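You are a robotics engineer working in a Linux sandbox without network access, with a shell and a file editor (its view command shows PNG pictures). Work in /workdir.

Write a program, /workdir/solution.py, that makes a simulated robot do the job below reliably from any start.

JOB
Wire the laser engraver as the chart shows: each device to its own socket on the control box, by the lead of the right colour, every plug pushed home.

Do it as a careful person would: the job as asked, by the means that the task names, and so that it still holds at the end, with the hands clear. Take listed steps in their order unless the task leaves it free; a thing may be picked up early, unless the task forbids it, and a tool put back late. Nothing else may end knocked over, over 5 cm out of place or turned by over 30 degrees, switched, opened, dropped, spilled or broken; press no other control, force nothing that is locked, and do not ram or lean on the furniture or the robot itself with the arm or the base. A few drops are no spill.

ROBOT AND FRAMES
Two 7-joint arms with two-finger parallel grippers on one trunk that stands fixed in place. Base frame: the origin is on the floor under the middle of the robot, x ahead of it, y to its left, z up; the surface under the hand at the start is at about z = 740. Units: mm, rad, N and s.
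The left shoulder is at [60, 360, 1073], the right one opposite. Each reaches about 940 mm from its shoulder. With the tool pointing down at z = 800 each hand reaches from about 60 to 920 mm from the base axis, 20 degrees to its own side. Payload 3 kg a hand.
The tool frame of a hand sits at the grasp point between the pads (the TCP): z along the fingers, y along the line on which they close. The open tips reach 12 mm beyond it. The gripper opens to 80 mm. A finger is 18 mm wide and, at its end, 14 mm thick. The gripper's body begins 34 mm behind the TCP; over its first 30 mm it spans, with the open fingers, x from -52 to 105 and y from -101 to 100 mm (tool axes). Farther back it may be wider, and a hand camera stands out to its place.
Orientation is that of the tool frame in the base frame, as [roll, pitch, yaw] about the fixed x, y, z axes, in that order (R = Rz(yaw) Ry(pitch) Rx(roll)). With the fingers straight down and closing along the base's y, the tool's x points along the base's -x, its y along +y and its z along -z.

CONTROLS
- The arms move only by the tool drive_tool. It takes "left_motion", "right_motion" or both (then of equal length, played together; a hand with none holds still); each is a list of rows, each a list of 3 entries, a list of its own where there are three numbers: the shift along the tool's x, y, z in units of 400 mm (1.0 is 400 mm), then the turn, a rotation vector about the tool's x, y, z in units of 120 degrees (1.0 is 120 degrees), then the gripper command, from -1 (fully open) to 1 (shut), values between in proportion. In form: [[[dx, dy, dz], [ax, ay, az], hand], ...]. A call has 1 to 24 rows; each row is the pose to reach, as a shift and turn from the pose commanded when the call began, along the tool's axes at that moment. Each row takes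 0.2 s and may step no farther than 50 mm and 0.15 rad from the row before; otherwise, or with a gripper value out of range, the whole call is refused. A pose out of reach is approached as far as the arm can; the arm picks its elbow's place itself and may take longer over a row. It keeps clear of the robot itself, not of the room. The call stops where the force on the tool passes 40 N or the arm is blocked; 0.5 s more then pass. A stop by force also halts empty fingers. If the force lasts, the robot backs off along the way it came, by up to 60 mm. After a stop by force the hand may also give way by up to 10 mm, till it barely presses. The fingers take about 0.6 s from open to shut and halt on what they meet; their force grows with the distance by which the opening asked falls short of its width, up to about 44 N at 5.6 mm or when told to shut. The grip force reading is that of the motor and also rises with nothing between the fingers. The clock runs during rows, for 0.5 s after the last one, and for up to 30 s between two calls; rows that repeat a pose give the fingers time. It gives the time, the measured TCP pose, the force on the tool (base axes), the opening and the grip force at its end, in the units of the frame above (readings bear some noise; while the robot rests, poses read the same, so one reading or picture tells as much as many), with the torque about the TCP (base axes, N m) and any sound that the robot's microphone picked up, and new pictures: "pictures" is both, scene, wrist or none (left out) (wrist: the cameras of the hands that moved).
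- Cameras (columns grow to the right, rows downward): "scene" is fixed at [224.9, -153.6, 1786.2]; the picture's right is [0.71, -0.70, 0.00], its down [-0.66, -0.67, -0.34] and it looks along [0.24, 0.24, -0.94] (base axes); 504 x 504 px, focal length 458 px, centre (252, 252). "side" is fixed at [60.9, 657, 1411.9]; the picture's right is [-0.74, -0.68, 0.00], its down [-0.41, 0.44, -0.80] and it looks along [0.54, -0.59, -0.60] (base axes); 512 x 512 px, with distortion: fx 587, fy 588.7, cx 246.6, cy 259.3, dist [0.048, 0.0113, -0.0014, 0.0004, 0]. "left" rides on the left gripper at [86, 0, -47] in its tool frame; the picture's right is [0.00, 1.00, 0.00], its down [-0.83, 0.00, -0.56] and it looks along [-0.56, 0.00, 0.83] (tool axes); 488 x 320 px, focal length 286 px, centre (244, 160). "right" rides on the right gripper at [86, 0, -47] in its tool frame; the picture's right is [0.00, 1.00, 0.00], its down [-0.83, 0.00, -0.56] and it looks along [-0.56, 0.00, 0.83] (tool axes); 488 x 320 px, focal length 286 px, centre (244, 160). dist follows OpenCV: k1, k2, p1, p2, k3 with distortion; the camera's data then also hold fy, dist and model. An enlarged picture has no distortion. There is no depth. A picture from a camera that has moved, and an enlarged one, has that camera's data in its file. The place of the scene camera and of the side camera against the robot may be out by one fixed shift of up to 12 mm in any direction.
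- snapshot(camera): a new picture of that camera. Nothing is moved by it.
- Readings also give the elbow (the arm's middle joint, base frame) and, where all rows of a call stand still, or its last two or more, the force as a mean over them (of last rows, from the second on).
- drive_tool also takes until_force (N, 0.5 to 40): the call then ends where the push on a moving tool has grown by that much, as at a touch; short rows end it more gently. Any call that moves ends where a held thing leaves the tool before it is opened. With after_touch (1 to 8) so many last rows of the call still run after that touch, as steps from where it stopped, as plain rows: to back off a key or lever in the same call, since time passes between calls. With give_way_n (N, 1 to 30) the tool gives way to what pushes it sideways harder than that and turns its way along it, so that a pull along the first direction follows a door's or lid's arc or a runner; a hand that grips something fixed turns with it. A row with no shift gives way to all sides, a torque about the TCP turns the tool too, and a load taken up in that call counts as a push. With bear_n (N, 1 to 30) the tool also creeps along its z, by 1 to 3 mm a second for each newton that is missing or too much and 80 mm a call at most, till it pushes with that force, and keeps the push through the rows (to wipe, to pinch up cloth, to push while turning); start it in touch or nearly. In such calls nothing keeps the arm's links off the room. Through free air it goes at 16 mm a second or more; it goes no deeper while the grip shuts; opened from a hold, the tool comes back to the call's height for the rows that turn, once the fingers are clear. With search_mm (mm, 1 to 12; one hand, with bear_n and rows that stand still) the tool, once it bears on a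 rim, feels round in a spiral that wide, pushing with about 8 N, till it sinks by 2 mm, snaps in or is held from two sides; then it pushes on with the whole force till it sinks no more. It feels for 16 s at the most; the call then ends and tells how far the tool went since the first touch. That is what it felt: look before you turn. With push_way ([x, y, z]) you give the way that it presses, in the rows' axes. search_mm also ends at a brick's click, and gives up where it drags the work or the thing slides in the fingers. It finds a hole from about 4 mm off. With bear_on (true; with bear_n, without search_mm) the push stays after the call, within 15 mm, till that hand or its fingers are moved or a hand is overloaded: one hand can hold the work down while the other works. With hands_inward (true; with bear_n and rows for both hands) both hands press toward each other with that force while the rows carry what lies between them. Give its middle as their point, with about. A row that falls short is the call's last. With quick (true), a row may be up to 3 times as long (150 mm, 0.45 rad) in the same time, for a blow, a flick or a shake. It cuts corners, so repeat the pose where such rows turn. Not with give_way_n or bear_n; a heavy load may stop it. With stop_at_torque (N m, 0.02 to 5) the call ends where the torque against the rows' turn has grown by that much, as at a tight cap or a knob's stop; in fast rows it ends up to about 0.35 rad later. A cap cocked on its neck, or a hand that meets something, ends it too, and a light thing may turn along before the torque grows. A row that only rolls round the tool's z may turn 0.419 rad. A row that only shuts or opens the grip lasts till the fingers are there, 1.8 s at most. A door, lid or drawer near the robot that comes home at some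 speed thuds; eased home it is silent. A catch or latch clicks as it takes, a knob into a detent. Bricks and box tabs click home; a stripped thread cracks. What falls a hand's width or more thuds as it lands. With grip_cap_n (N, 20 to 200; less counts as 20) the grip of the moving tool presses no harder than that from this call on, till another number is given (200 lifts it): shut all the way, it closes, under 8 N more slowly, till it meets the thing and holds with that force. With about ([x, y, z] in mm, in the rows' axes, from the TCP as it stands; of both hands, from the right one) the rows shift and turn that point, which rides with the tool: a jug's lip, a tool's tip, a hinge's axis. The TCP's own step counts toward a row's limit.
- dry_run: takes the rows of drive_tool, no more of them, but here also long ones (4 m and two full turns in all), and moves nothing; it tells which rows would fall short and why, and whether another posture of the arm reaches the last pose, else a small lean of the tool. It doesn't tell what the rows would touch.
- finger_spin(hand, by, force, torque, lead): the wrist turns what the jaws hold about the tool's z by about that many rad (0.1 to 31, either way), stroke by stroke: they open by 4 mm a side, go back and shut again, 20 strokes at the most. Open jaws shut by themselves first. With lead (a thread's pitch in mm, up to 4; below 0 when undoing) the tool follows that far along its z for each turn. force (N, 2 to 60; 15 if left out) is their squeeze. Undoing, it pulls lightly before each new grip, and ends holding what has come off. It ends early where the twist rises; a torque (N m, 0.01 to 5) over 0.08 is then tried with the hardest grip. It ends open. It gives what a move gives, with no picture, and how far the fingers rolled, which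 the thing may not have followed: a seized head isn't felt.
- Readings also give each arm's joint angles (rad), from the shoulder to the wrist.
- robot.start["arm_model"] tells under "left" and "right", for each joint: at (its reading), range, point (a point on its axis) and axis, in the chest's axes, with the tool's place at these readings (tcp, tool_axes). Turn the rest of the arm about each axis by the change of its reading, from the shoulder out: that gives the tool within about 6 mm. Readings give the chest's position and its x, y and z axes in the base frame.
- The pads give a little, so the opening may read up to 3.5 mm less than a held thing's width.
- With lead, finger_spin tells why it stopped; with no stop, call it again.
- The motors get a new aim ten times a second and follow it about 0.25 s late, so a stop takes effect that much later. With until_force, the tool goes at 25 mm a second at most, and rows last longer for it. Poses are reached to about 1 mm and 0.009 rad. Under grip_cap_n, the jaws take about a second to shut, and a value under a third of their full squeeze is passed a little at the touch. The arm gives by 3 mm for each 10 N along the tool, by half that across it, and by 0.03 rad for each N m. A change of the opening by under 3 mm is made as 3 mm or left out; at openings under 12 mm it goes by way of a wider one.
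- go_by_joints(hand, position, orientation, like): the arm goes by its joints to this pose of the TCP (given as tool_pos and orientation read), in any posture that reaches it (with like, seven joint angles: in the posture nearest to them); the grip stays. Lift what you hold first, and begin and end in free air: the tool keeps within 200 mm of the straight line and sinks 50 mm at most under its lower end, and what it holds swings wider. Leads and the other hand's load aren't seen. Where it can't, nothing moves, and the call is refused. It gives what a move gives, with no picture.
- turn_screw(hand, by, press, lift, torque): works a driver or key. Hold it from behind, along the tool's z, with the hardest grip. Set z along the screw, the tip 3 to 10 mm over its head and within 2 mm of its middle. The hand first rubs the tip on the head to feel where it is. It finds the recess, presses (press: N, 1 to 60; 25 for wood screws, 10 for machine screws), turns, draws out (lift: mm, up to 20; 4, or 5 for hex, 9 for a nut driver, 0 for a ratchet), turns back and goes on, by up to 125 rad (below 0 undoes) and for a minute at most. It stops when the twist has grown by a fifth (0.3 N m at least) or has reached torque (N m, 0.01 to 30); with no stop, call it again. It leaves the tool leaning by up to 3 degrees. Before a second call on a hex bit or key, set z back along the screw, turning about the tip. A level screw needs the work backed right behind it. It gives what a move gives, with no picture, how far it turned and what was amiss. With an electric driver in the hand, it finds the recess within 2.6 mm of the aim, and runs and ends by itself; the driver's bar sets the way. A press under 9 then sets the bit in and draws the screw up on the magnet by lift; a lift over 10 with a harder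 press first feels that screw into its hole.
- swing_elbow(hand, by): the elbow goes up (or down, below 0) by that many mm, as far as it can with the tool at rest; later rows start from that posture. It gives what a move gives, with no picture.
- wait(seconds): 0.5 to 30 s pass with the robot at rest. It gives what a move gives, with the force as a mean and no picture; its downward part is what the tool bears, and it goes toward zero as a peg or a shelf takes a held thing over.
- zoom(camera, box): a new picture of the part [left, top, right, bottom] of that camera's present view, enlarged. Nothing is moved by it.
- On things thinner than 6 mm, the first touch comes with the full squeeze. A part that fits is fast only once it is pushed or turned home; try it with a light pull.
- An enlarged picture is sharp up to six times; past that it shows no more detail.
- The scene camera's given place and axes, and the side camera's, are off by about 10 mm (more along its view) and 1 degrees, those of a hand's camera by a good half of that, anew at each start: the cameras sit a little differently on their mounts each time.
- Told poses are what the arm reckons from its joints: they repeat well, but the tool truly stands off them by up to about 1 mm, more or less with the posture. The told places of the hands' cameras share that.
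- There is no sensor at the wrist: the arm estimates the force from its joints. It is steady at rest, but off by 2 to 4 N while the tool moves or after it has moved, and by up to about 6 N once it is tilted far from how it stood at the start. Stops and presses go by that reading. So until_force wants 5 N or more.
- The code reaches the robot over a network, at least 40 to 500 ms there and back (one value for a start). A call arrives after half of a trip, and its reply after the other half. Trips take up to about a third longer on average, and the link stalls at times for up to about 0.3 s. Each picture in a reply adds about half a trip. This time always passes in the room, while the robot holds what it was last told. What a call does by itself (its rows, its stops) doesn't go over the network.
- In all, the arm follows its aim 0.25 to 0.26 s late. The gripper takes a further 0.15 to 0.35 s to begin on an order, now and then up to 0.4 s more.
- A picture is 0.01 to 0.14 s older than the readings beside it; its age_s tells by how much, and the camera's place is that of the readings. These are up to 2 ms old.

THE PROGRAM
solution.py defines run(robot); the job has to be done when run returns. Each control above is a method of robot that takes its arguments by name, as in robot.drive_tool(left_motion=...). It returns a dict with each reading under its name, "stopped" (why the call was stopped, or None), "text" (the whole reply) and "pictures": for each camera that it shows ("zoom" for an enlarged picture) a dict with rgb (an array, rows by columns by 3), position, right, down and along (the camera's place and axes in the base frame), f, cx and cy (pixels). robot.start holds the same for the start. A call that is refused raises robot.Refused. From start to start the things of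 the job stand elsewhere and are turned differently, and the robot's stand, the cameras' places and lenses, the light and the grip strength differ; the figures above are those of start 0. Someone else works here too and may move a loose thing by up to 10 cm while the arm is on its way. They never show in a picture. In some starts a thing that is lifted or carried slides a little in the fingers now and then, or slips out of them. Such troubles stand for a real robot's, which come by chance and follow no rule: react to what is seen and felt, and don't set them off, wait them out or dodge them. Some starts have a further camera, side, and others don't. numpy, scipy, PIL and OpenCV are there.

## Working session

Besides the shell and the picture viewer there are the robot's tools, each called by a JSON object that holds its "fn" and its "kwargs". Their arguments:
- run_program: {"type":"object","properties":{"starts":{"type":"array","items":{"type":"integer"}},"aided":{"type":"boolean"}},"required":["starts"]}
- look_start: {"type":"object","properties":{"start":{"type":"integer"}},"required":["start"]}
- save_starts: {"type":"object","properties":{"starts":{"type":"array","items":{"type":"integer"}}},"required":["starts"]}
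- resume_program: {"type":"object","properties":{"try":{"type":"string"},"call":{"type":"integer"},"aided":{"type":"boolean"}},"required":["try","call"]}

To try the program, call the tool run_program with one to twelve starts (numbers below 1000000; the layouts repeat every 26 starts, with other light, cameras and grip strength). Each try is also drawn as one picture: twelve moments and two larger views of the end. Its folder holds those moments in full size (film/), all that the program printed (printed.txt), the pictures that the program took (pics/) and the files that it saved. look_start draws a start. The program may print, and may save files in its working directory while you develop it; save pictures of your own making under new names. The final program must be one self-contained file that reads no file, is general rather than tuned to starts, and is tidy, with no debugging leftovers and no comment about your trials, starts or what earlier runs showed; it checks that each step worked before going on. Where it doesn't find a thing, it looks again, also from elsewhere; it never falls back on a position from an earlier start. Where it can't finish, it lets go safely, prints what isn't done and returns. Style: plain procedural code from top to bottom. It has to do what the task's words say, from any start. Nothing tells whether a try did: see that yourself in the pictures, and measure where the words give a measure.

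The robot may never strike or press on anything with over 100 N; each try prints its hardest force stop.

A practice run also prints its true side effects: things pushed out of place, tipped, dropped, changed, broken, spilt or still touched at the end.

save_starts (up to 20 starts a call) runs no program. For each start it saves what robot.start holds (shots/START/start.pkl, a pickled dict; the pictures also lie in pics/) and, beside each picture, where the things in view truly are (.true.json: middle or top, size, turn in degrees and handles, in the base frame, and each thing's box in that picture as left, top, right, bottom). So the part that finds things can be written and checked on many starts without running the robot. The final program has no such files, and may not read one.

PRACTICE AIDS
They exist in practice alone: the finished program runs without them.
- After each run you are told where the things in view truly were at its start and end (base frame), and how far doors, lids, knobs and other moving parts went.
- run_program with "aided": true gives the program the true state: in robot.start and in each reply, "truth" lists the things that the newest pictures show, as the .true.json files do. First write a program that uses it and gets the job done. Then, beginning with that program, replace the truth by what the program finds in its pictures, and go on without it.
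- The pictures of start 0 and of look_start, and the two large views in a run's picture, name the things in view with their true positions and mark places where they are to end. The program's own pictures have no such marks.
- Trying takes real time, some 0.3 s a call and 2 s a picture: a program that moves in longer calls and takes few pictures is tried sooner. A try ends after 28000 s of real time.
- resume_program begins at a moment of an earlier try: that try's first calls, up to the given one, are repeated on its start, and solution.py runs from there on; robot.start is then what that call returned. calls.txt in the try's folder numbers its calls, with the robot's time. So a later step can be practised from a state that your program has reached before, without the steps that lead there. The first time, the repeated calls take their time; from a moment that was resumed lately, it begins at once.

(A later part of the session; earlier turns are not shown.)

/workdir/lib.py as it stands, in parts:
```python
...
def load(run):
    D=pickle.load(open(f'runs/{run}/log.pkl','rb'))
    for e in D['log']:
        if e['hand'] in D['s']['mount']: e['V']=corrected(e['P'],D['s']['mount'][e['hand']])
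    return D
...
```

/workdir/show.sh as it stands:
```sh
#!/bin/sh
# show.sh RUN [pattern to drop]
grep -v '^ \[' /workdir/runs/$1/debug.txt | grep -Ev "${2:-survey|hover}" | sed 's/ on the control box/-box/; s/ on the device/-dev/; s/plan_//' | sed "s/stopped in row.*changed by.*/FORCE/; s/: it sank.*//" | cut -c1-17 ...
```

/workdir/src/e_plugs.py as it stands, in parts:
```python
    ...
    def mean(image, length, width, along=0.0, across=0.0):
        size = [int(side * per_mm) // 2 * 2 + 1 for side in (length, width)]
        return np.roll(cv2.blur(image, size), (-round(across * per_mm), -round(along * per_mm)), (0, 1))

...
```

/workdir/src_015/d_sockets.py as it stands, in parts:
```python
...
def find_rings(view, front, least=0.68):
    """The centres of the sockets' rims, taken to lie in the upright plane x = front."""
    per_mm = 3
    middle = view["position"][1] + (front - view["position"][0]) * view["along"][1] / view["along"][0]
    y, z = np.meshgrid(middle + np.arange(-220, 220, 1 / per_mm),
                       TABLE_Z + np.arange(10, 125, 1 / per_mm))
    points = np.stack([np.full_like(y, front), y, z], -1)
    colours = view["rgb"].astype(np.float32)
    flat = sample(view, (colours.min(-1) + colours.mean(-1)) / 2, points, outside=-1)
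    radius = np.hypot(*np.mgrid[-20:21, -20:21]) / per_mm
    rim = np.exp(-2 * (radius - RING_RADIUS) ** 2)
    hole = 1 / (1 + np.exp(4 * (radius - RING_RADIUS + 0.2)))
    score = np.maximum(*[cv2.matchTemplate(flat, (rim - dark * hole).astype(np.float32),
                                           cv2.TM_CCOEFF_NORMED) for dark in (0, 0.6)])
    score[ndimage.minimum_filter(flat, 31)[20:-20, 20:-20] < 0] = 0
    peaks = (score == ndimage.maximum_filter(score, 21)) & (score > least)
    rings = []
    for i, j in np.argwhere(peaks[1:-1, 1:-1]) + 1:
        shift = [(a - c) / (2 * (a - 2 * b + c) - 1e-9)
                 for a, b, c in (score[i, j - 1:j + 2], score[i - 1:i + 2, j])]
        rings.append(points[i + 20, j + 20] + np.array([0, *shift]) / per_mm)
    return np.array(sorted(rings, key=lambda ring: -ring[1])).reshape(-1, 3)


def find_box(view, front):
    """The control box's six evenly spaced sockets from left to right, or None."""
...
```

View /workdir/runs/020_start3/film.png

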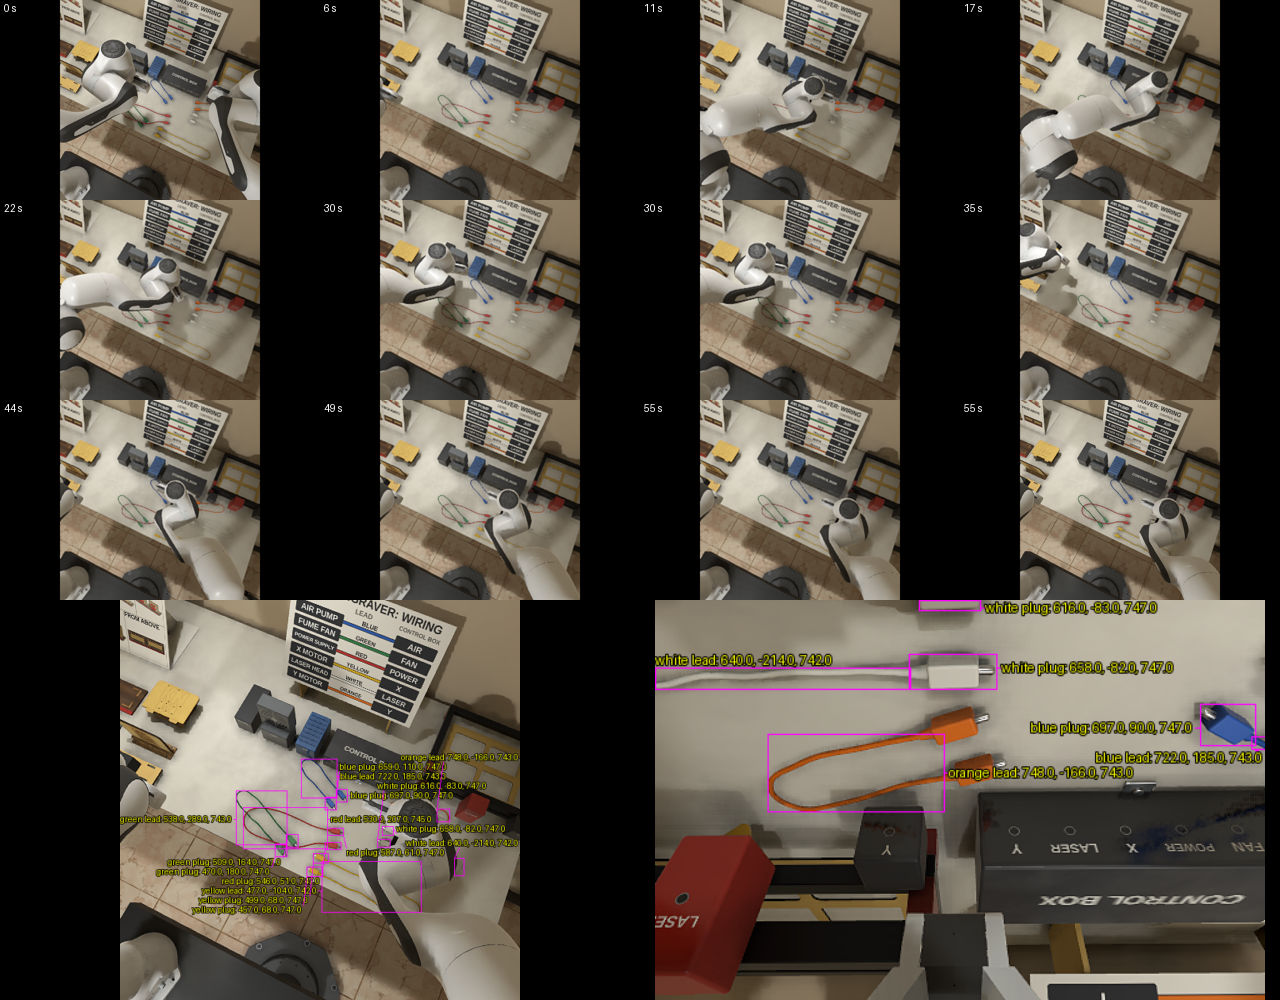

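```bash
cd /workdir && ls runs/020_start3 runs/020_start3/pics; cat runs/020_start3/joints.txt | cut -c1-150; cat runs/020_start3/debug.txt; cat lib.py seq2.py mont.py
```

```text
runs/020_start3:
calls.txt
debug.txt
film
film.png
joints.txt
pics
printed.txt
solution.py

runs/020_start3/pics:
000_left.json
000_left.png
000_right.json
000_right.png
000_scene.json
000_scene.png
000_side.json
000_side.png
005_left.json
005_left.png
008_left.json
008_left.png
010_left.json
010_left.png
012_left.json
012_left.png
015_left.json
015_left.png
017_left.json
017_left.png
020_left.json
020_left.png
022_left.json
022_left.png
024_left.json
024_left.png
027_left.json
027_left.png
029_left.json
029_left.png
031_left.json
031_left.png
034_left.json
034_left.png
039_right.json
039_right.png
041_right.json
041_right.png
043_right.json
043_right.png
046_right.json
046_right.png
048_right.json
048_right.png
051_right.json
051_right.png
1 l [419, 480, 1050] [0, 0, 0] q[-0.1, -0.5, -0.2, 2.6, -0.1, 1.0, -0.2] e[-26, 372, 1388] F[1, -1, -2] g0.0  
2 r [420, -480, 1050] [0, 0, 0] q[-0.1, -0.5, -0.2, 2.6, -0.1, 1.0, -0.2] e[-25, -372, 1388] F[2, -2, 0] g0.0  
3 l [521, 240, 1050] [0, 0, 0] q[0.1, -0.2, 0.1, 2.3, 0.0, 1.0, 0.2] e[80, 348, 1399] F[-1, 0, -2] g0.0  
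5 l [682, 69, 889] [0, 15, 0] q[0.4, 0.6, 0.1, 1.8, -0.3, 0.5, 0.7] e[279, 271, 1299] F[1, 0, -2] g0.0  
7 l [723, 62, 866] [0, -5, 0] q[0.3, 0.8, 0.2, 1.3, -0.1, 1.1, 0.5] e[336, 266, 1221] F[0, 0, -3] g0.0  
9 l [704, 55, 871] [20, 10, 20] q[0.6, 0.8, -0.0, 1.3, -0.3, 1.2, 1.1] e[308, 210, 1223] F[2, 1, -2] g0.0  
11 l [722, 22, 867] [40, 10, 0] q[0.5, 0.8, -0.0, 1.4, -0.2, 0.9, 1.3] e[310, 221, 1230] F[1, 1, -2] g0.0  
13 l [695, 60, 867] [-15, 23, -20] q[-0.2, 0.7, 0.6, 1.9, -0.2, 0.2, 0.1] e[328, 363, 1260] F[0, -2, -3] g0.0  
15 l [721, 95, 866] [-40, 10, 0] q[-0.1, 0.8, 0.5, 1.7, -0.4, 0.7, -0.1] e[331, 337, 1254] F[1, 1, -2] g0.0  
17 l [694, 213, 898] [12, 10, 0] q[-0.0, 0.5, 0.3, 1.9, -0.3, 0.6, 0.7] e[275, 341, 1318] F[1, -1, -2] g0.0  
19 l [694, 303, 899] [-12, 10, 0] q[-0.3, 0.5, 0.4, 2.0, -0.3, 0.6, 0.1] e[268, 392, 1323] F[0, 1, 0] g0.0  
21 l [694, 334, 898] [12, 10, 0] q[-0.2, 0.4, 0.3, 2.0, -0.3, 0.5, 0.5] e[264, 381, 1327] F[0, -2, -1] g0.0  
23 l [693, 424, 899] [-12, 10, 0] q[-0.5, 0.5, 0.4, 2.0, -0.2, 0.5, -0.2] e[257, 429, 1324] F[0, -1, -1] g0.0  
25 l [694, 454, 899] [12, 10, 0] q[-0.4, 0.4, 0.2, 2.0, -0.2, 0.6, 0.2] e[261, 419, 1324] F[1, 0, -3] g0.0  
27 l [694, 542, 898] [-12, 10, 0] q[-0.7, 0.5, 0.4, 1.9, -0.2, 0.6, -0.4] e[254, 472, 1310] F[0, -2, -2] g0.0  
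29 l [684, 543, 930] [-12, 0, 0] q[-0.6, 0.5, 0.4, 1.8, -0.2, 0.9, -0.4] e[255, 460, 1315] F[0, 1, -3] g0.0  
30 l [420, 480, 1048] [0, 0, 0] q[-0.7, -0.5, 0.3, 2.6, 0.2, 1.0, -0.5] e[5, 282, 1385] F[1, 0, -1] g0.0  
31 r [672, 57, 890] [0, 15, 0] q[0.5, 0.7, 0.1, 1.6, -0.4, 0.7, 0.9] e[288, -220, 1261] F[1, -1, 1] g0.0  
33 r [696, 58, 872] [0, 15, 0] q[0.5, 0.8, 0.1, 1.5, -0.4, 0.7, 0.8] e[303, -214, 1235] F[1, 0, -1] g0.0  
35 r [655, 119, 901] [0, 15, 0] q[0.6, 0.8, 0.1, 1.4, -0.4, 0.8, 0.9] e[283, -193, 1243] F[0, -2, 0] g0.0  
37 r [655, -2, 902] [0, 15, 0] q[0.4, 0.6, 0.1, 1.8, -0.4, 0.6, 0.8] e[268, -249, 1299] F[-1, 0, -1] g0.0  
39 r [657, 198, 899] [0, 15, 0] q[0.7, 1.0, 0.1, 1.0, -0.3, 1.0, 0.9] e[288, -148, 1173] F[-1, 0, -1] g0.0  
41 r [654, -80, 902] [0, 15, 0] q[0.4, 0.5, 0.1, 2.0, -0.3, 0.5, 0.7] e[256, -278, 1321] F[0, 0, -1] g0.0  
[35 #28] mount left [-1.9  2.4 -2.6  0.7 -0.3  0.6] [7 8 8 6 6 5 5 6 4] [[765.2 158.1 780.4]
 [765.  118.2 780.6]
 [764.8  78.3 780.7]
 [764.9  38.4 780.7]
 [764.8  -1.6 780.8]
 [764.7 -41.6 780.8]
 [765.3 243.1 780.4]
 [765.5 348.1 780.3]
 [765.9 453.3 779.8]]
import pickle,glob,cv2,numpy as np
from mont import mont
src=''.join(open(f).read() for f in sorted(glob.glob('src/[a-y]_*.py')))+open('src/z_debug.py').read()
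exec(src)
def load(run):
    D=pickle.load(open(f'runs/{run}/log.pkl','rb'))
    for e in D['log']:
        if e['hand'] in D['s']['mount']: e['V']=corrected(e['P'],D['s']['mount'][e['hand']])
    return D
np.set_printoptions(precision=1,suppress=True,linewidth=200)
import sys
from lib import *
ims=[];lab=[]
for a in sys.argv[1:]:
    run,ns=a.split(':'); D=load(run)
    for n in ns.split(','):
        e=min(D['log'],key=lambda e:abs(e['n']-int(n)))
        ims.append(e['P']['rgb'][...,::-1].copy()); lab.append(f"{run[4:]} {e['n']} {e['tag']}")
mont(ims[:16],'v/a.png',4 if len(ims)>6 else 3 if len(ims)>4 else 2,1.0 if len(ims)>6 else 1.3,lab)
import sys,cv2,numpy as np
def mont(files,out,cols=3,scale=1.0,labels=None):
    ims=[cv2.imread(f) if isinstance(f,str) else f for f in files]
    ims=[cv2.resize(i,None,fx=scale,fy=scale,interpolation=cv2.INTER_CUBIC if scale>1 else cv2.INTER_AREA) for i in ims]
    h=max(i.shape[0] for i in ims);w=max(i.shape[1] for i in ims)
    rows=(len(ims)+cols-1)//cols
    M=np.zeros((rows*h,cols*w,3),np.uint8)
    for k,i in enumerate(ims):
        r,c=divmod(k,cols)
        if i.ndim==2: i=cv2.cvtColor(i,cv2.COLOR_GRAY2BGR)
        M[r*h:r*h+i.shape[0],c*w:c*w+i.shape[1]]=i
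        t=labels[k] if labels else (files[k].split('/')[-1][:-4] if isinstance(files[k],str) else str(k))
        cv2.putText(M,t,(c*w+3,r*h+14),0,0.5,(0,255,255),1)
    cv2.imwrite(out,M)
if __name__=='__main__':
    mont(sys.argv[4:],sys.argv[1],int(sys.argv[2]),float(sys.argv[3]))
```

```bash
cd /workdir && python3 mont.py v/a.png 2 1.6 runs/020_start3/pics/0{39,41,43,46,48,51}_right.png
```

```text
(no output)
```

View /workdir/v/a.png

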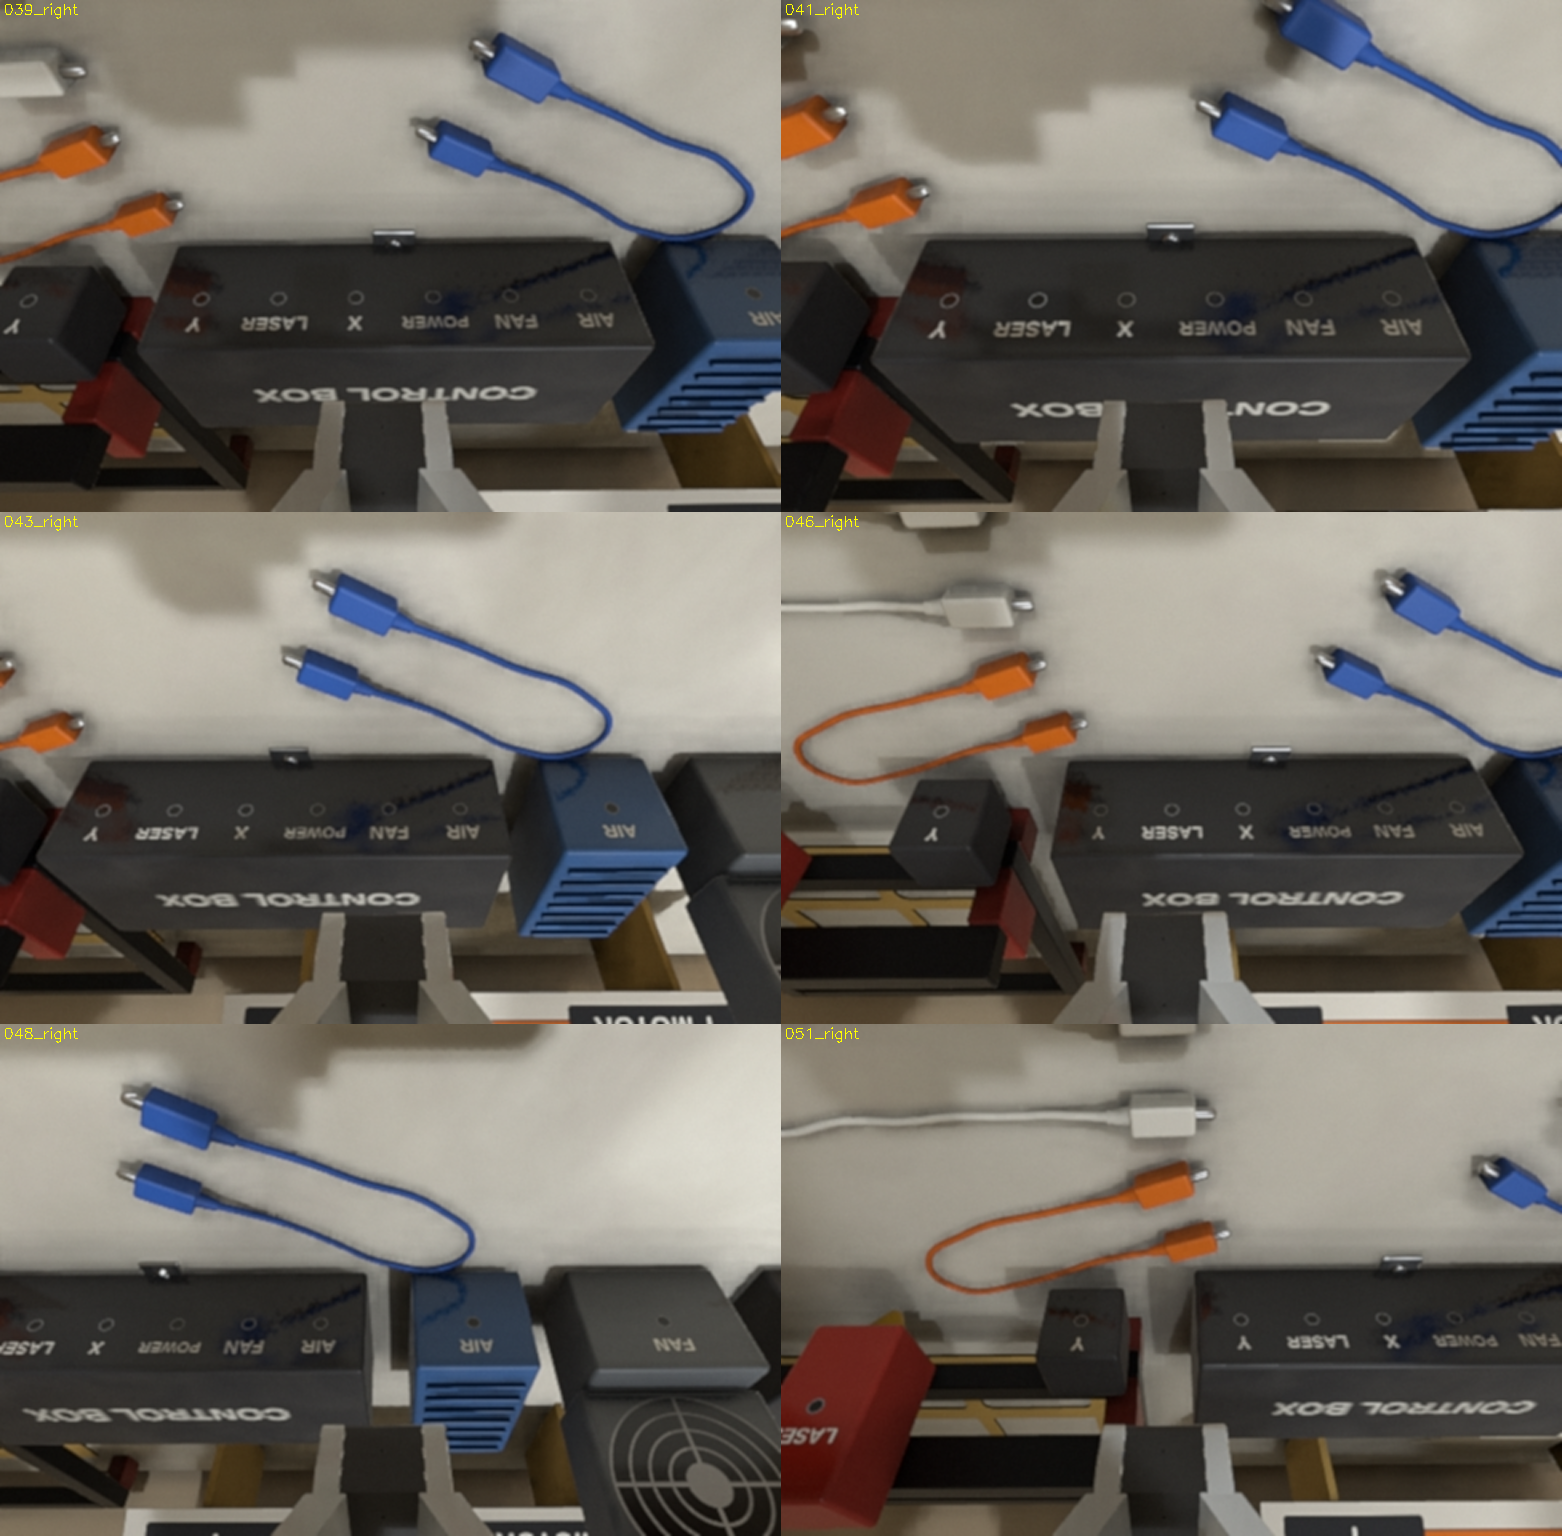

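```bash
cd /workdir && cat > t_box.py <<'E'
from lib import *
import json,sys
from PIL import Image
def pic(f):
    J=json.load(open(f[:-4]+'.json')); P={k:(np.array(v) if isinstance(v,list) else v) for k,v in J.items()}
    P['rgb']=np.array(Image.open(f).convert('RGB')); return P
if __name__=='__main__':
  print(json.load(open('runs/020_start3/pics/039_right.json')))
  for n in (39,41,43,46,48,51):
    P=pic(f'runs/020_start3/pics/0{n}_right.png')
    for least in (0.68,0.6,0.5):
        r=find_rings(P,765,least); print(n,least,[(round(a[1]),round(a[2])) for a in r])
E
python3 t_box.py
```

```text
{'position': [576.2, 56.8, 913.6], 'right': [0.004, 1.0, 0.0004], 'down': [0.6522, -0.003, 0.758], 'along': [0.758, -0.0027, -0.6522], 'f': 286.5, 'cx': 244.0, 'cy': 160.0, 'age_s': 0.026}
39 0.68 [(240, 777), (156, 778), (78, 778), (39, 779), (0, 779), (-39, 780), (-126, 780)]
39 0.6 [(240, 777), (156, 778), (117, 778), (78, 778), (39, 779), (0, 779), (-39, 780), (-126, 780)]
39 0.5 [(240, 777), (156, 778), (117, 778), (78, 778), (39, 779), (0, 779), (-39, 780), (-126, 780)]
41 0.68 [(156, 778), (78, 778), (39, 779), (0, 779), (-39, 780)]
41 0.6 [(156, 778), (117, 778), (78, 778), (39, 779), (0, 779), (-39, 780)]
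41 0.5 [(156, 778), (117, 778), (78, 778), (39, 779), (12, 794), (0, 779), (-39, 780)]
43 0.68 [(241, 777), (157, 778), (79, 779), (40, 779), (2, 780), (-37, 780)]
43 0.6 [(241, 777), (157, 778), (118, 779), (79, 779), (40, 779), (2, 780), (-37, 780)]
43 0.5 [(241, 777), (157, 778), (118, 779), (79, 779), (40, 779), (2, 780), (-37, 780)]
46 0.68 [(155, 777), (37, 778), (-2, 779), (-41, 779), (-128, 780)]
46 0.6 [(155, 777), (116, 778), (77, 778), (37, 778), (-2, 779), (-41, 779), (-128, 780)]
46 0.5 [(155, 777), (116, 778), (77, 778), (37, 778), (10, 794), (-2, 779), (-41, 779), (-128, 780)]
48 0.68 [(346, 777), (243, 778), (160, 779), (121, 779), (82, 780), (43, 780), (5, 780)]
48 0.6 [(346, 777), (243, 778), (160, 779), (121, 779), (82, 780), (43, 780), (5, 780)]
48 0.5 [(346, 777), (243, 778), (239, 793), (160, 779), (121, 779), (82, 780), (43, 780), (5, 780)]
51 0.68 [(115, 777), (76, 777), (36, 777), (-3, 778), (-42, 778), (-251, 829)]
51 0.6 [(115, 777), (76, 777), (36, 777), (-3, 778), (-42, 778), (-130, 779), (-251, 829)]
51 0.5 [(115, 777), (76, 777), (36, 777), (-3, 778), (-42, 778), (-130, 779), (-251, 829)]
```

```bash
cd /workdir && cat > t_ring.py <<'E'
from lib import *
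import os
src2=open('src/d_sockets.py').read().replace("rings.append(points[i + 20, j + 20] + np.array([0, *shift]) / per_mm)","rings.append([*(points[i + 20, j + 20] + np.array([0, *shift]) / per_mm), score[i,j]])").replace(".reshape(-1, 3)\n\n\ndef find_box",".reshape(-1, 4)\n\n\ndef find_box")
exec(src2)
done=set()
for run in sorted(os.listdir('runs'),reverse=True):
    if run[:3] not in ('018','019','020') or run[4:] in done or not os.path.exists(f'runs/{run}/log.pkl'): continue
    done.add(run[4:]); D=load(run); S=D['s']; places=np.array([k.place for k in S['sockets']])
    good={k.name:[] for k in S['sockets']}; bad=[]
    for e in D['log']:
        if e['tag']!='' or e['n']<6: continue
        for r in find_rings(e['V'],S['front'],0.4):
            d=np.linalg.norm(places-r[:3],axis=1)
            if d.min()<4: good[S['sockets'][d.argmin()].name].append(r[3])
            else: bad.append((round(r[3],2),int(r[1]-S['box'][1]),int(r[2]),int(d.min())))
    print(run,' '.join(f"{k[:3]}{'b' if 'box' in k else 'd'}:{len(v)}/{np.median(v):.2f}" for k,v in good.items()))
    print('    bad',[(float(a),b,c,d) for a,b,c,d in sorted(bad,reverse=True)[:6]])
E
python3 t_ring.py
```

```text
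020_start9 AIRb:12/0.92 AIRd:9/0.89 FANb:14/0.93 FANd:6/0.83 POWb:15/0.92 POWd:5/0.92 Y ob:13/0.91 Y od:9/0.84 LASb:13/0.94 LASd:5/0.92 X ob:13/0.95 X od:3/0.93
    bad [(0.58, 618, 760, 225), (0.55, -23, 807, 27), (0.54, -48, 796, 19), (0.54, -49, 796, 19), (0.54, -323, 845, 17), (0.53, -48, 795, 19)]
020_start8 AIRb:12/0.86 AIRd:7/0.79 FANb:14/0.84 FANd:7/0.70 POWb:14/0.91 POWd:4/0.87 Y ob:13/0.91 Y od:7/0.85 LASb:13/0.93 LASd:4/0.90 X ob:13/0.92 X od:3/0.94
    bad [(0.55, 619, 761, 227), (0.54, -322, 845, 16), (0.53, -322, 845, 16), (0.53, -322, 845, 16), (0.52, -50, 795, 18), (0.52, -302, 846, 19)]
020_start7 AIRb:11/0.89 AIRd:5/0.92 FANb:13/0.88 FANd:5/0.80 POWb:15/0.90 POWd:5/0.91 Y ob:12/0.88 Y od:8/0.89 LASb:13/0.88 LASd:4/0.87 X ob:13/0.89 X od:3/0.87
    bad [(0.87, 181, 778, 4), (0.85, 62, 777, 4), (0.84, -103, 778, 4), (0.79, 286, 778, 4), (0.76, 103, 777, 5), (0.69, -194, 778, 5)]
020_start6 AIRb:12/0.87 AIRd:10/0.88 FANb:14/0.89 FANd:7/0.80 POWb:14/0.91 POWd:4/0.87 Y ob:13/0.90 Y od:9/0.87 LASb:14/0.91 LASd:4/0.90 X ob:13/0.91 X od:3/0.91
    bad [(0.56, 620, 761, 225), (0.55, -303, 845, 19), (0.54, -29, 815, 36), (0.54, -47, 795, 20), (0.54, -302, 845, 19), (0.53, -303, 845, 19)]
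020_start11 AIRb:11/0.89 AIRd:8/0.79 FANb:14/0.91 FANd:6/0.79 POWb:15/0.92 POWd:5/0.91 Y ob:13/0.93 Y od:8/0.83 LASb:13/0.93 LASd:4/0.91 X ob:13/0.94 X od:3/0.92
    bad [(0.58, 618, 760, 224), (0.55, -68, 794, 16), (0.54, -47, 794, 18), (0.54, -67, 794, 15), (0.53, -47, 794, 18), (0.53, -302, 845, 20)]
020_start10 AIRb:14/0.85 AIRd:7/0.81 FANb:16/0.87 FANd:6/0.75 POWb:16/0.87 POWd:4/0.86 Y ob:15/0.89 Y od:8/0.80 LASb:15/0.92 LASd:4/0.84 X ob:15/0.91 X od:3/0.94
    bad [(0.56, 618, 763, 223), (0.56, -67, 796, 17), (0.55, -322, 846, 17), (0.54, -48, 796, 19), (0.54, -49, 797, 19), (0.53, 68, 833, 53)]
020_start1 AIRb:11/0.88 AIRd:7/0.89 FANb:14/0.89 FANd:7/0.82 POWb:14/0.91 POWd:5/0.88 Y ob:13/0.91 Y od:7/0.88 LASb:13/0.91 LASd:4/0.91 X ob:13/0.91 X od:3/0.93
    bad [(0.57, 618, 761, 222), (0.55, -301, 846, 20), (0.55, -302, 846, 19), (0.54, -24, 819, 39), (0.54, -48, 796, 19), (0.54, -303, 846, 19)]
019_start5 AIRb:12/0.92 AIRd:8/0.87 FANb:14/0.93 FANd:6/0.85 POWb:14/0.94 POWd:4/0.93 Y ob:13/0.91 Y od:7/0.82 LASb:13/0.94 LASd:4/0.91 X ob:13/0.95 X od:3/0.92
    bad [(0.57, 619, 761, 225), (0.53, -48, 795, 19), (0.53, -48, 795, 19), (0.53, -49, 794, 18), (0.53, -302, 846, 20), (0.53, -322, 845, 17)]
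019_start4 AIRb:11/0.87 AIRd:7/0.85 FANb:14/0.89 FANd:6/0.76 POWb:15/0.90 POWd:4/0.88 Y ob:13/0.86 Y od:7/0.86 LASb:13/0.88 LASd:4/0.91 X ob:13/0.90 X od:3/0.87
    bad [(0.8, 105, 778, 4), (0.6, 190, 779, 4), (0.57, 623, 760, 227), (0.53, -7, 813, 35), (0.52, -45, 794, 20), (0.52, -48, 795, 19)]
019_start2 AIRb:12/0.90 AIRd:8/0.87 FANb:14/0.90 FANd:6/0.79 POWb:15/0.91 POWd:5/0.90 Y ob:13/0.90 Y od:9/0.86 LASb:14/0.90 LASd:4/0.91 X ob:13/0.90 X od:3/0.91
    bad [(0.57, 618, 762, 224), (0.55, -19, 815, 35), (0.54, -16, 815, 35), (0.54, -48, 795, 19), (0.53, -47, 795, 19), (0.53, -48, 796, 20)]
019_start0 AIRb:12/0.92 AIRd:8/0.85 FANb:14/0.93 FANd:6/0.83 POWb:15/0.94 POWd:4/0.90 Y ob:13/0.94 Y od:7/0.82 LASb:13/0.94 LASd:4/0.92 X ob:13/0.93 X od:3/0.94
    bad [(0.57, 619, 762, 224), (0.55, -322, 844, 16), (0.54, -45, 794, 21), (0.53, -13, 828, 50), (0.53, -48, 794, 19), (0.53, -322, 844, 16)]
018_start3 AIRb:13/0.85 AIRd:8/0.85 FANb:15/0.79 FANd:6/0.83 POWb:16/0.86 POWd:4/0.88 Y ob:14/0.86 Y od:9/0.87 LASb:15/0.89 LASd:4/0.86 X ob:14/0.89 X od:3/0.94
    bad [(0.55, 619, 759, 226), (0.53, -16, 813, 31), (0.53, -323, 846, 16), (0.52, -47, 796, 19), (0.52, -48, 795, 18), (0.52, -303, 846, 19)]
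```

```bash
cd /workdir && cat > t_ring2.py <<'E'
from lib import *
for run in ('020_start7','019_start4'):
    D=load(run); S=D['s']; places=np.array([k.place for k in S['sockets']])
    for e in D['log']:
        if e['tag']!='' or e['n']<6: continue
        r=find_rings(e['V'],S['front'],0.62)
        d=[x-places[np.linalg.norm(places-x,axis=1).argmin()] for x in r]
        print(run,e['n'],e['hand'],e['P'].get('age_s'),len(r),np.mean(d,0)[1:] if d else '')
E
python3 t_ring2.py | awk '{print}' | head -60; sed -n 1,32p runs/020_start7/joints.txt | cut -c1-130
```

```text
020_start7 6 left 0.036 7 [-0.1 -1.5]
020_start7 8 left 0.029 6 [-0.1 -2.7]
020_start7 10 left 0.028 6 [ 1.4 -1.9]
020_start7 12 left 0.027 6 [ 1.6 -2.4]
020_start7 14 left 0.024 6 [-1.5 -1.4]
020_start7 16 left 0.034 7 [-2.3 -2.3]
020_start7 18 left 0.021 5 [-0.1 -2.2]
020_start7 20 left 0.045 6 [-0.9 -2. ]
020_start7 22 left 0.015 3 [ 0.7 -2.1]
020_start7 24 left 0.039 3 [-1.6 -2.2]
020_start7 26 left 0.024 2 [-0.3 -2.1]
020_start7 28 left 0.016 2 [-2.3 -2.5]
020_start7 32 right 0.033 7 [0.4 0. ]
020_start7 34 right 0.023 6 [0.4 0. ]
020_start7 36 right 0.039 6 [0.1 0.4]
020_start7 38 right 0.018 6 [0.3 0.1]
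020_start7 40 right 0.045 6 [ 0.  -0.1]
020_start7 42 right 0.048 7 [0.2 0.1]
020_start7 44 right 0.041 5 [0.1 0.3]
020_start7 46 right 0.046 3 [ 0.  -0.1]
020_start7 48 right 0.044 3 [-0.2  0.2]
020_start7 50 right 0.019 3 [-0.4 -0.1]
020_start7 52 right 0.044 2 [ 0.3 -0.4]
020_start7 54 right 0.035 1 [-0.2 -0.2]
019_start4 6 left 0.05 7 [ 0.8 -1.2]
019_start4 8 left 0.033 6 [ 0.8 -1.7]
019_start4 10 left 0.033 5 [ 1.8 -1.3]
019_start4 12 left 0.035 6 [ 2.6 -1.8]
019_start4 14 left 0.039 6 [ 0.3 -1.1]
019_start4 16 left 0.055 7 [-1.  -1.8]
019_start4 18 left 0.028 5 [-0.1 -1.6]
019_start4 20 left 0.027 5 [-1.4 -1.6]
019_start4 22 left 0.029 3 [ 0.3 -1.7]
019_start4 24 left 0.047 3 [-1.2 -1.6]
019_start4 26 left 0.039 2 [-0.2 -1.6]
019_start4 28 left 0.034 2 [-1.8 -1.8]
019_start4 32 right 0.03 6 [-0.8 -0.2]
019_start4 34 right 0.05 6 [-1.  -0.2]
019_start4 36 right 0.024 6 [-1.2 -0.6]
019_start4 38 right 0.052 6 [-0.8 -0.3]
019_start4 40 right 0.046 6 [-0.8 -0.1]
019_start4 42 right 0.022 7 [-0.7 -0.3]
019_start4 44 right 0.053 5 [-0.4 -0.1]
019_start4 46 right 0.045 3 [-0.1 -0.3]
019_start4 48 right 0.047 3 [ 0.2 -0.3]
019_start4 50 right 0.05 2 [-0.2 -0.2]
019_start4 52 right 0.034 2 [ 0.3 -0.4]
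019_start4 54 right 0.05 1 [-0.1 -0.4]
1 l [419, 481, 1050] [0, 0, 0] q[-0.1, -0.5, -0.2, 2.6, -0.1, 1.0, -0.2] e[-25, 370, 1388] F[0, -2, 0] g0.0  
2 r [420, -480, 1051] [0, 0, 0] q[0.0, -0.5, -0.3, 2.6, -0.2, 1.0, -0.2] e[-30, -386, 1386] F[0, 1, 1] g0.0  
3 l [520, 242, 1048] [0, 0, 0] q[0.1, -0.2, 0.1, 2.3, 0.0, 1.0, 0.2] e[79, 348, 1399] F[0, -1, -1] g0.0  
5 l [675, 15, 888] [0, 15, 0] q[0.4, 0.6, 0.1, 1.8, -0.4, 0.6, 0.8] e[283, 252, 1286] F[-1, -1, 0] g0.0  
7 l [725, 11, 862] [0, -5, 0] q[0.3, 1.0, 0.2, 1.1, -0.2, 1.1, 0.5] e[342, 244, 1190] F[0, -1, 0] g0.0  
9 l [704, 10, 870] [20, 10, 20] q[0.6, 0.9, -0.0, 1.1, -0.4, 1.3, 1.1] e[314, 192, 1190] F[1, 0, -1] g0.0  
11 l [720, -28, 867] [40, 10, 0] q[0.5, 0.9, 0.0, 1.2, -0.2, 1.0, 1.4] e[314, 203, 1205] F[0, 0, -1] g0.0  
13 l [694, 12, 866] [-15, 22, -20] q[-0.1, 0.8, 0.6, 1.8, -0.3, 0.2, 0.2] e[334, 335, 1249] F[-1, -2, 1] g0.0  
15 l [720, 46, 867] [-40, 10, 0] q[0.0, 0.8, 0.5, 1.6, -0.4, 0.7, -0.0] e[336, 314, 1242] F[0, -2, 0] g0.0  
17 l [692, 164, 898] [12, 10, 0] q[0.0, 0.5, 0.3, 1.9, -0.4, 0.6, 0.8] e[282, 328, 1310] F[1, -1, -1] g0.0  
19 l [693, 253, 898] [-12, 10, 0] q[-0.2, 0.5, 0.4, 2.0, -0.3, 0.6, 0.2] e[273, 377, 1320] F[0, 0, -1] g0.0  
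21 l [693, 285, 899] [12, 10, 0] q[-0.1, 0.4, 0.3, 2.0, -0.3, 0.6, 0.6] e[267, 367, 1325] F[-1, -2, 0] g0.0  
23 l [692, 374, 898] [-12, 10, 0] q[-0.4, 0.4, 0.4, 2.0, -0.2, 0.5, -0.1] e[260, 414, 1326] F[0, -2, -1] g0.0  
25 l [693, 404, 899] [12, 10, 0] q[-0.3, 0.4, 0.3, 2.0, -0.3, 0.5, 0.3] e[260, 407, 1327] F[0, -2, 1] g0.0  
27 l [692, 495, 898] [-12, 10, 0] q[-0.6, 0.5, 0.4, 2.0, -0.2, 0.6, -0.3] e[254, 456, 1317] F[0, -1, -1] g0.0  
29 l [684, 494, 930] [-12, 0, 0] q[-0.6, 0.5, 0.4, 1.9, -0.2, 0.9, -0.3] e[253, 444, 1323] F[0, -2, -2] g0.0  
30 l [420, 479, 1050] [0, 0, 0] q[-0.7, -0.5, 0.3, 2.6, 0.2, 1.0, -0.5] e[4, 284, 1386] F[1, -1, -1] g0.0  
31 r [673, 7, 890] [0, 15, 0] q[0.5, 0.6, 0.0, 1.7, -0.3, 0.6, 0.8] e[274, -229, 1281] F[0, 2, 0] g0.0  
33 r [725, 15, 874] [0, -5, 0] q[0.4, 1.0, 0.1, 1.0, -0.1, 1.2, 0.5] e[337, -222, 1177] F[0, 1, 2] g0.0  
35 r [707, 7, 868] [20, 10, 20] q[0.1, 0.8, 0.4, 1.6, 0.1, 0.6, -0.0] e[332, -288, 1238] F[1, 0, 1] g0.0  
37 r [723, -26, 866] [40, 10, 0] q[0.3, 0.8, 0.2, 1.5, -0.2, 0.7, -0.1] e[324, -269, 1243] F[-1, 3, 1] g0.0  
39 r [694, 13, 866] [-15, 22, -20] q[0.8, 0.9, -0.3, 1.3, -0.4, 1.0, 1.2] e[275, -157, 1211] F[-1, 1, 2] g0.0  
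41 r [722, 47, 865] [-40, 10, 0] q[0.7, 1.0, -0.2, 1.1, -0.1, 1.0, 1.3] e[306, -177, 1186] F[0, 0, 2] g0.0  
43 r [694, -174, 900] [12, 10, 0] q[0.2, 0.5, 0.1, 1.9, -0.1, 0.6, 0.1] e[271, -306, 1316] F[0, 1, 1] g0.0  
45 r [695, -206, 899] [-12, 10, 0] q[0.3, 0.5, -0.1, 1.9, -0.1, 0.6, 0.5] e[267, -299, 1318] F[0, 2, 2] g0.0  
47 r [694, -295, 899] [12, 10, 0] q[0.1, 0.4, 0.1, 2.0, -0.0, 0.5, -0.1] e[264, -346, 1328] F[0, 1, 2] g0.0  
49 r [694, -325, 898] [-12, 10, 0] q[0.1, 0.4, -0.1, 2.0, -0.0, 0.5, 0.3] e[262, -339, 1328] F[0, 2, 2] g0.0  
51 r [695, -416, 899] [12, 10, 0] q[-0.1, 0.4, 0.1, 2.0, 0.1, 0.5, -0.4] e[263, -385, 1327] F[1, 1, 1] g0.0  
53 r [694, -445, 898] [-12, 10, 0] q[-0.0, 0.4, -0.1, 2.0, 0.0, 0.5, 0.1] e[265, -377, 1326] F[1, 1, 2] g0.0  
55 r [686, -444, 930] [-12, 0, 0] q[-0.1, 0.4, -0.1, 1.9, 0.0, 0.8, 0.1] e[261, -378, 1330] F[1, 1, 0] g0.0  
56 r [422, -480, 1050] [0, 0, 0] q[-0.2, -0.5, -0.2, 2.6, -0.1, 1.0, -0.2] e[-20, -361, 1390] F[0, 1, 0] g0.0  
57 l [679, 70, 954] [0, -22, 0] q[0.0, 0.9, 0.6, 1.1, -0.3, 1.6, 0.6] e[347, 306, 1220] F[-1, 0, -1] g24.0  
```

```bash
cd /workdir && for r in runs/019* runs/020*; do echo $r; grep -A0 mount $r/debug.txt | cut -c1-120; done; grep -h peek runs/020*/debug.txt | grep before | awk '{print}' | head -5
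```

```text
runs/019_start0
[33 #28] mount left [ 0.2 -6.6  1.   0.2 -0.4 -0.5] [7 8 8 6 6 5 5 6 4] [[614.5 111.7 780.2]
--
[63 #54] mount right [-1.3 -3.   5.5 -0.   0.1 -0. ] [5 6 7 7 7 8 4 4 3] [[ 614.9  110.2  779.5]
runs/019_start2
[36 #28] mount left [-0.9 -0.7 -4.   0.1 -0.1 -0.3] [7 8 8 6 6 5 6 4 4] [[715.2 159.4 780.2]
--
[70 #54] mount right [-0.7 -2.3 -8.  -0.2  0.6  0.5] [5 6 7 7 8 8 6 4 3] [[ 715.   159.3  780.3]
runs/019_start4
[39 #28] mount left [-4.3  0.   1.6 -0.2  0.  -0.3] [7 8 8 6 6 5 6 4 4] [[664.3 211.5 780.9]
--
[78 #54] mount right [-2.2 -0.6 11.2 -0.1 -0.   0.3] [5 6 7 7 7 8 5 4 3] [[ 666.2  209.9  780.1]
runs/019_start5
[35 #28] mount left [ 2.8 -5.3  7.7  0.6 -0.3 -0.5] [7 8 7 6 6 5 5 6 4] [[ 714.6   59.2  779.3]
--
[68 #54] mount right [-3.5  1.1  1.8  0.2  0.4 -0.2] [5 6 7 7 7 8 4 4 3] [[ 714.8   60.   780.8]
runs/020_start1
[42 #28] mount left [ 5.7 -1.3 -2.2  0.2 -0.1 -0.4] [7 8 7 6 6 5 5 6 5] [[765.3 211.6 780.5]
--
[85 #54] mount right [-2.3 -4.6  6.2  0.2 -0.5  0.5] [4 6 7 7 7 8 5 4 3] [[ 764.7  210.5  781.2]
runs/020_start10
[36 #28] mount left [ 6.7 -3.5  8.2  0.  -0.  -1.1] [7 8 7 6 6 5 6 4 4] [[765.5 159.7 780.4]
--
[79 #58] mount right [-0.1  2.9  3.7  0.3 -0.3 -0.4] [4 6 6 7 7 8 5 4 3] [[ 763.8  159.9  781.1]
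runs/020_start11
[31 #28] mount left [-0.7 -1.2 -5.3 -0.2  0.1  0.2] [5 8 8 6 6 5 4 6 5] [[713.3 260.3 779.8]
--
[61 #54] mount right [-1.8 -6.9  3.  -0.3  0.4  0.1] [3 6 7 7 7 8 6 4 3] [[ 714.4  260.4  780. ]
runs/020_start3
[35 #28] mount left [-1.9  2.4 -2.6  0.7 -0.3  0.6] [7 8 8 6 6 5 5 6 4] [[765.2 158.1 780.4]
runs/020_start6
[37 #28] mount left [ 0.4  0.8  3.3 -0.3  0.1 -0.1] [7 8 7 6 6 5 5 6 4] [[664.6 161.  780.7]
--
[72 #54] mount right [ 7.6  0.  -2.6  0.5  0.1  0.4] [5 6 7 7 8 8 6 4 3] [[ 665.   160.2  780.3]
runs/020_start7
[39 #28] mount left [-3.8  0.6 -9.2  0.2  0.2 -0.4] [7 8 8 6 6 5 6 4 4] [[763.3 109.4 780.4]
--
[77 #54] mount right [-1.6 -8.7 -0.7 -0.2 -0.5  0.5] [5 6 7 7 7 8 6 4 3] [[ 765.6  110.   780.6]
runs/020_start8
[35 #28] mount left [-2.1  1.8  7.6 -0.2  0.4  0.2] [7 8 7 6 6 5 4 4 4] [[713.4 208.6 780.8]
--
[70 #54] mount right [ 8.6 -6.7 23.8  0.  -0.3  0. ] [3 5 7 7 7 7 4 4 3] [[ 713.8  210.8  780.6]
runs/020_start9
[36 #28] mount left [ 1.3  3.5 -0.9 -0.1  0.1 -0.7] [7 8 8 6 6 5 5 6 4] [[ 714.9   59.2  780.4]
--
[68 #54] mount right [-2.5  0.6 -6.1  0.  -0.4  0.1] [5 6 7 7 7 8 5 5 3] [[ 714.3   60.   780. ]
[179 #92]    peek before [-31.3   0.4   0.5] in hand [10.9  0.1 -8.6] tilt 90
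[248 #115]    peek before [-31.    0.3   0.2] in hand [ 11.    0.6 -10.6] tilt 90
[552 #234]    peek before [-31.2  -0.6   0.5] in hand [11.  -0.6 -9.6] tilt 90
[609 #257]    peek before [-32.3   0.4   0.5] in hand [  9.7  -0.7 -10.5] tilt 90
[671 #281]    peek before [-32.1  -0.6  -1. ] in hand [  9.9  -0.6 -12.1] tilt 90
```

```bash
cd /workdir && python3 seq2.py 020_start6:403,405,412,417,428,430,432,434,436,438,440,441 && ./show.sh 020_start6 'seat' | tail -25; sed -n '/^40[4-9] /p;/^41[0-9] /p;/^42[0-5] /p' runs/020_start6/joints.txt | cut -c1-40,88-160
```

```text
[777 #365] MISS left [411.1 140.5 763.9] [-85.1  16.2   0.1] [ 0.1 -0.4 -4.1] [ 0.  -0.5 -0.1] None [-0.1, 0.48, 0.63, 2.67, 0.52, -0.09, -1.55]
[777 #365] gripped 13.00 10.90
[777 #366]    peek grip [-252.6 -220.9  -31.8] in hand [ 10.1  -0.1 -10.8] tilt 90
[802 #372]    peek before [-31.6   0.1   0.2] in hand [ 10.6  -0.2 -11. ] tilt 94
[807 #373] insert FAN-dev snap [18.4 -1.2 -0.5] 7.20 13.00 
[821 #380] survey left 2 green(285,77,-110d,0.68)
[821 #380] choice green(285,77,-110d,0.68) grip 26 low
[826 #382] hover green(286,77,-115d,0.70)
[838 #388] MISS left [384.3 145.6 763.5] [-114.9    7.9   -0. ] [-0.7  0.2 -6. ] [0. 0. 0.] None [0.31, 0.37, 0.29, 2.7, 0.44, 0.08, -1.87]
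[838 #388] gripped 13.00 10.50
[838 #389]    peek grip [-285.5   16.   -33.7] in hand [  9.9  -0.5 -10.5] tilt 90
[855 #395]    peek before [-31.5   0.    0.3] in hand [ 10.8   0.4 -10.7] tilt 90
[860 #396] insert FAN-box snap [18.6 -0.9 -0.4] 6.40 13.00 
[877 #404] survey right 2 yellow(243,-182,120d,0.64) yellow(282,-203,120d,0.63)
[877 #404] choice yellow(243,-182,120d,0.64) grip 26 low
[882 #406] hover yellow(243,-182,115d,0.71) yellow(282,-203,120d,0.37)
[894 #412] MISS right [ 426.4 -131.5  763.8] [114.7   8.   -0.1] [ 0.   0.1 -6. ] [0. 0. 0.] None [0.39, 0.41, 0.18, 2.56, 0.42, 0.16, -1.86]
[894 #412] gripped 13.00 10.80
[894 #413]    peek grip [-243.3 -162.2  -33.2] in hand [ 10.4   0.1 -10.8] tilt 90
[913 #419]    peek before [-31.3  -0.2  -0.2] in hand [ 10.4  -0.5 -10.9] tilt 90
[918 #420] insert X-box snap [17.3 -0.4  1. ] 7.90 13.00 )
[950 #441] survey right 9
[1010 #485] survey right 9
[1068 #529] survey right 9
[1129 #573] survey right 9
405 r [428, -130, 900] [120, 0, 0] q[0.51391] F[1, 0, 0] g28.1  
407 r [415, -108, 818] [115, 8, 0] q[0.5363] F[-1, 1, 0] g28.1  
408 r [416, -107, 758] [115, 8, 0] q[0.5329] F[0, -1, 1] g28.1  
409 r [426, -132, 758] [115, 8, 0] q[0.4330] F[1, 0, 0] g28.1  
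410 r [426, -132, 758] [115, 8, 0] q[0.4330] F[1, 0, 0] g13.3  
411 r [426, -132, 758] [115, 8, 0] q[0.4329] F[-3, -2, 15] g13.3  
412 r [426, -131, 758] [115, 8, 0] q[0.4330] F[1, 0, -1] g13.0  
414 r [425, -131, 788] [115, 8, 0] q[0.4349] F[0, 0, -1] g13.0  
415 r [427, -132, 838] [115, 0, 0] q[0.61373] F[0, 1, -1] g13.0  
416 r [546, 41, 837] [0, 0, 0] q[1.0, 0. F[-1, -1, 0] g13.0  
417 r [623, 39, 811] [0, 8, 0] q[1.0, 0. F[0, 0, 0] g13.0  
418 r [624, 40, 791] [0, 8, 0] q[0.9, 0. F[1, -1, 0] g13.0  
420 r [641, 40, 792] [0, 5, -1] q[0.9, 0] F[-4, -2, 1] g13.0 snap stopped in row 3 (right hand): it sank and bear
421 r [641, 40, 792] [0, 6, -1] q[0.9, 0] F[0, -1, 0] g24.1  
422 r [636, 40, 841] [0, 6, -1] q[0.9, 0] F[0, 0, -1] g24.1  
423 r [585, 40, 930] [0, 0, 0] q[1.0, 0. F[0, -1, 0] g24.1  
424 r [577, -1, 953] [0, -22, 0] q[0.8, 2] F[-1, 0, 1] g24.1  
```

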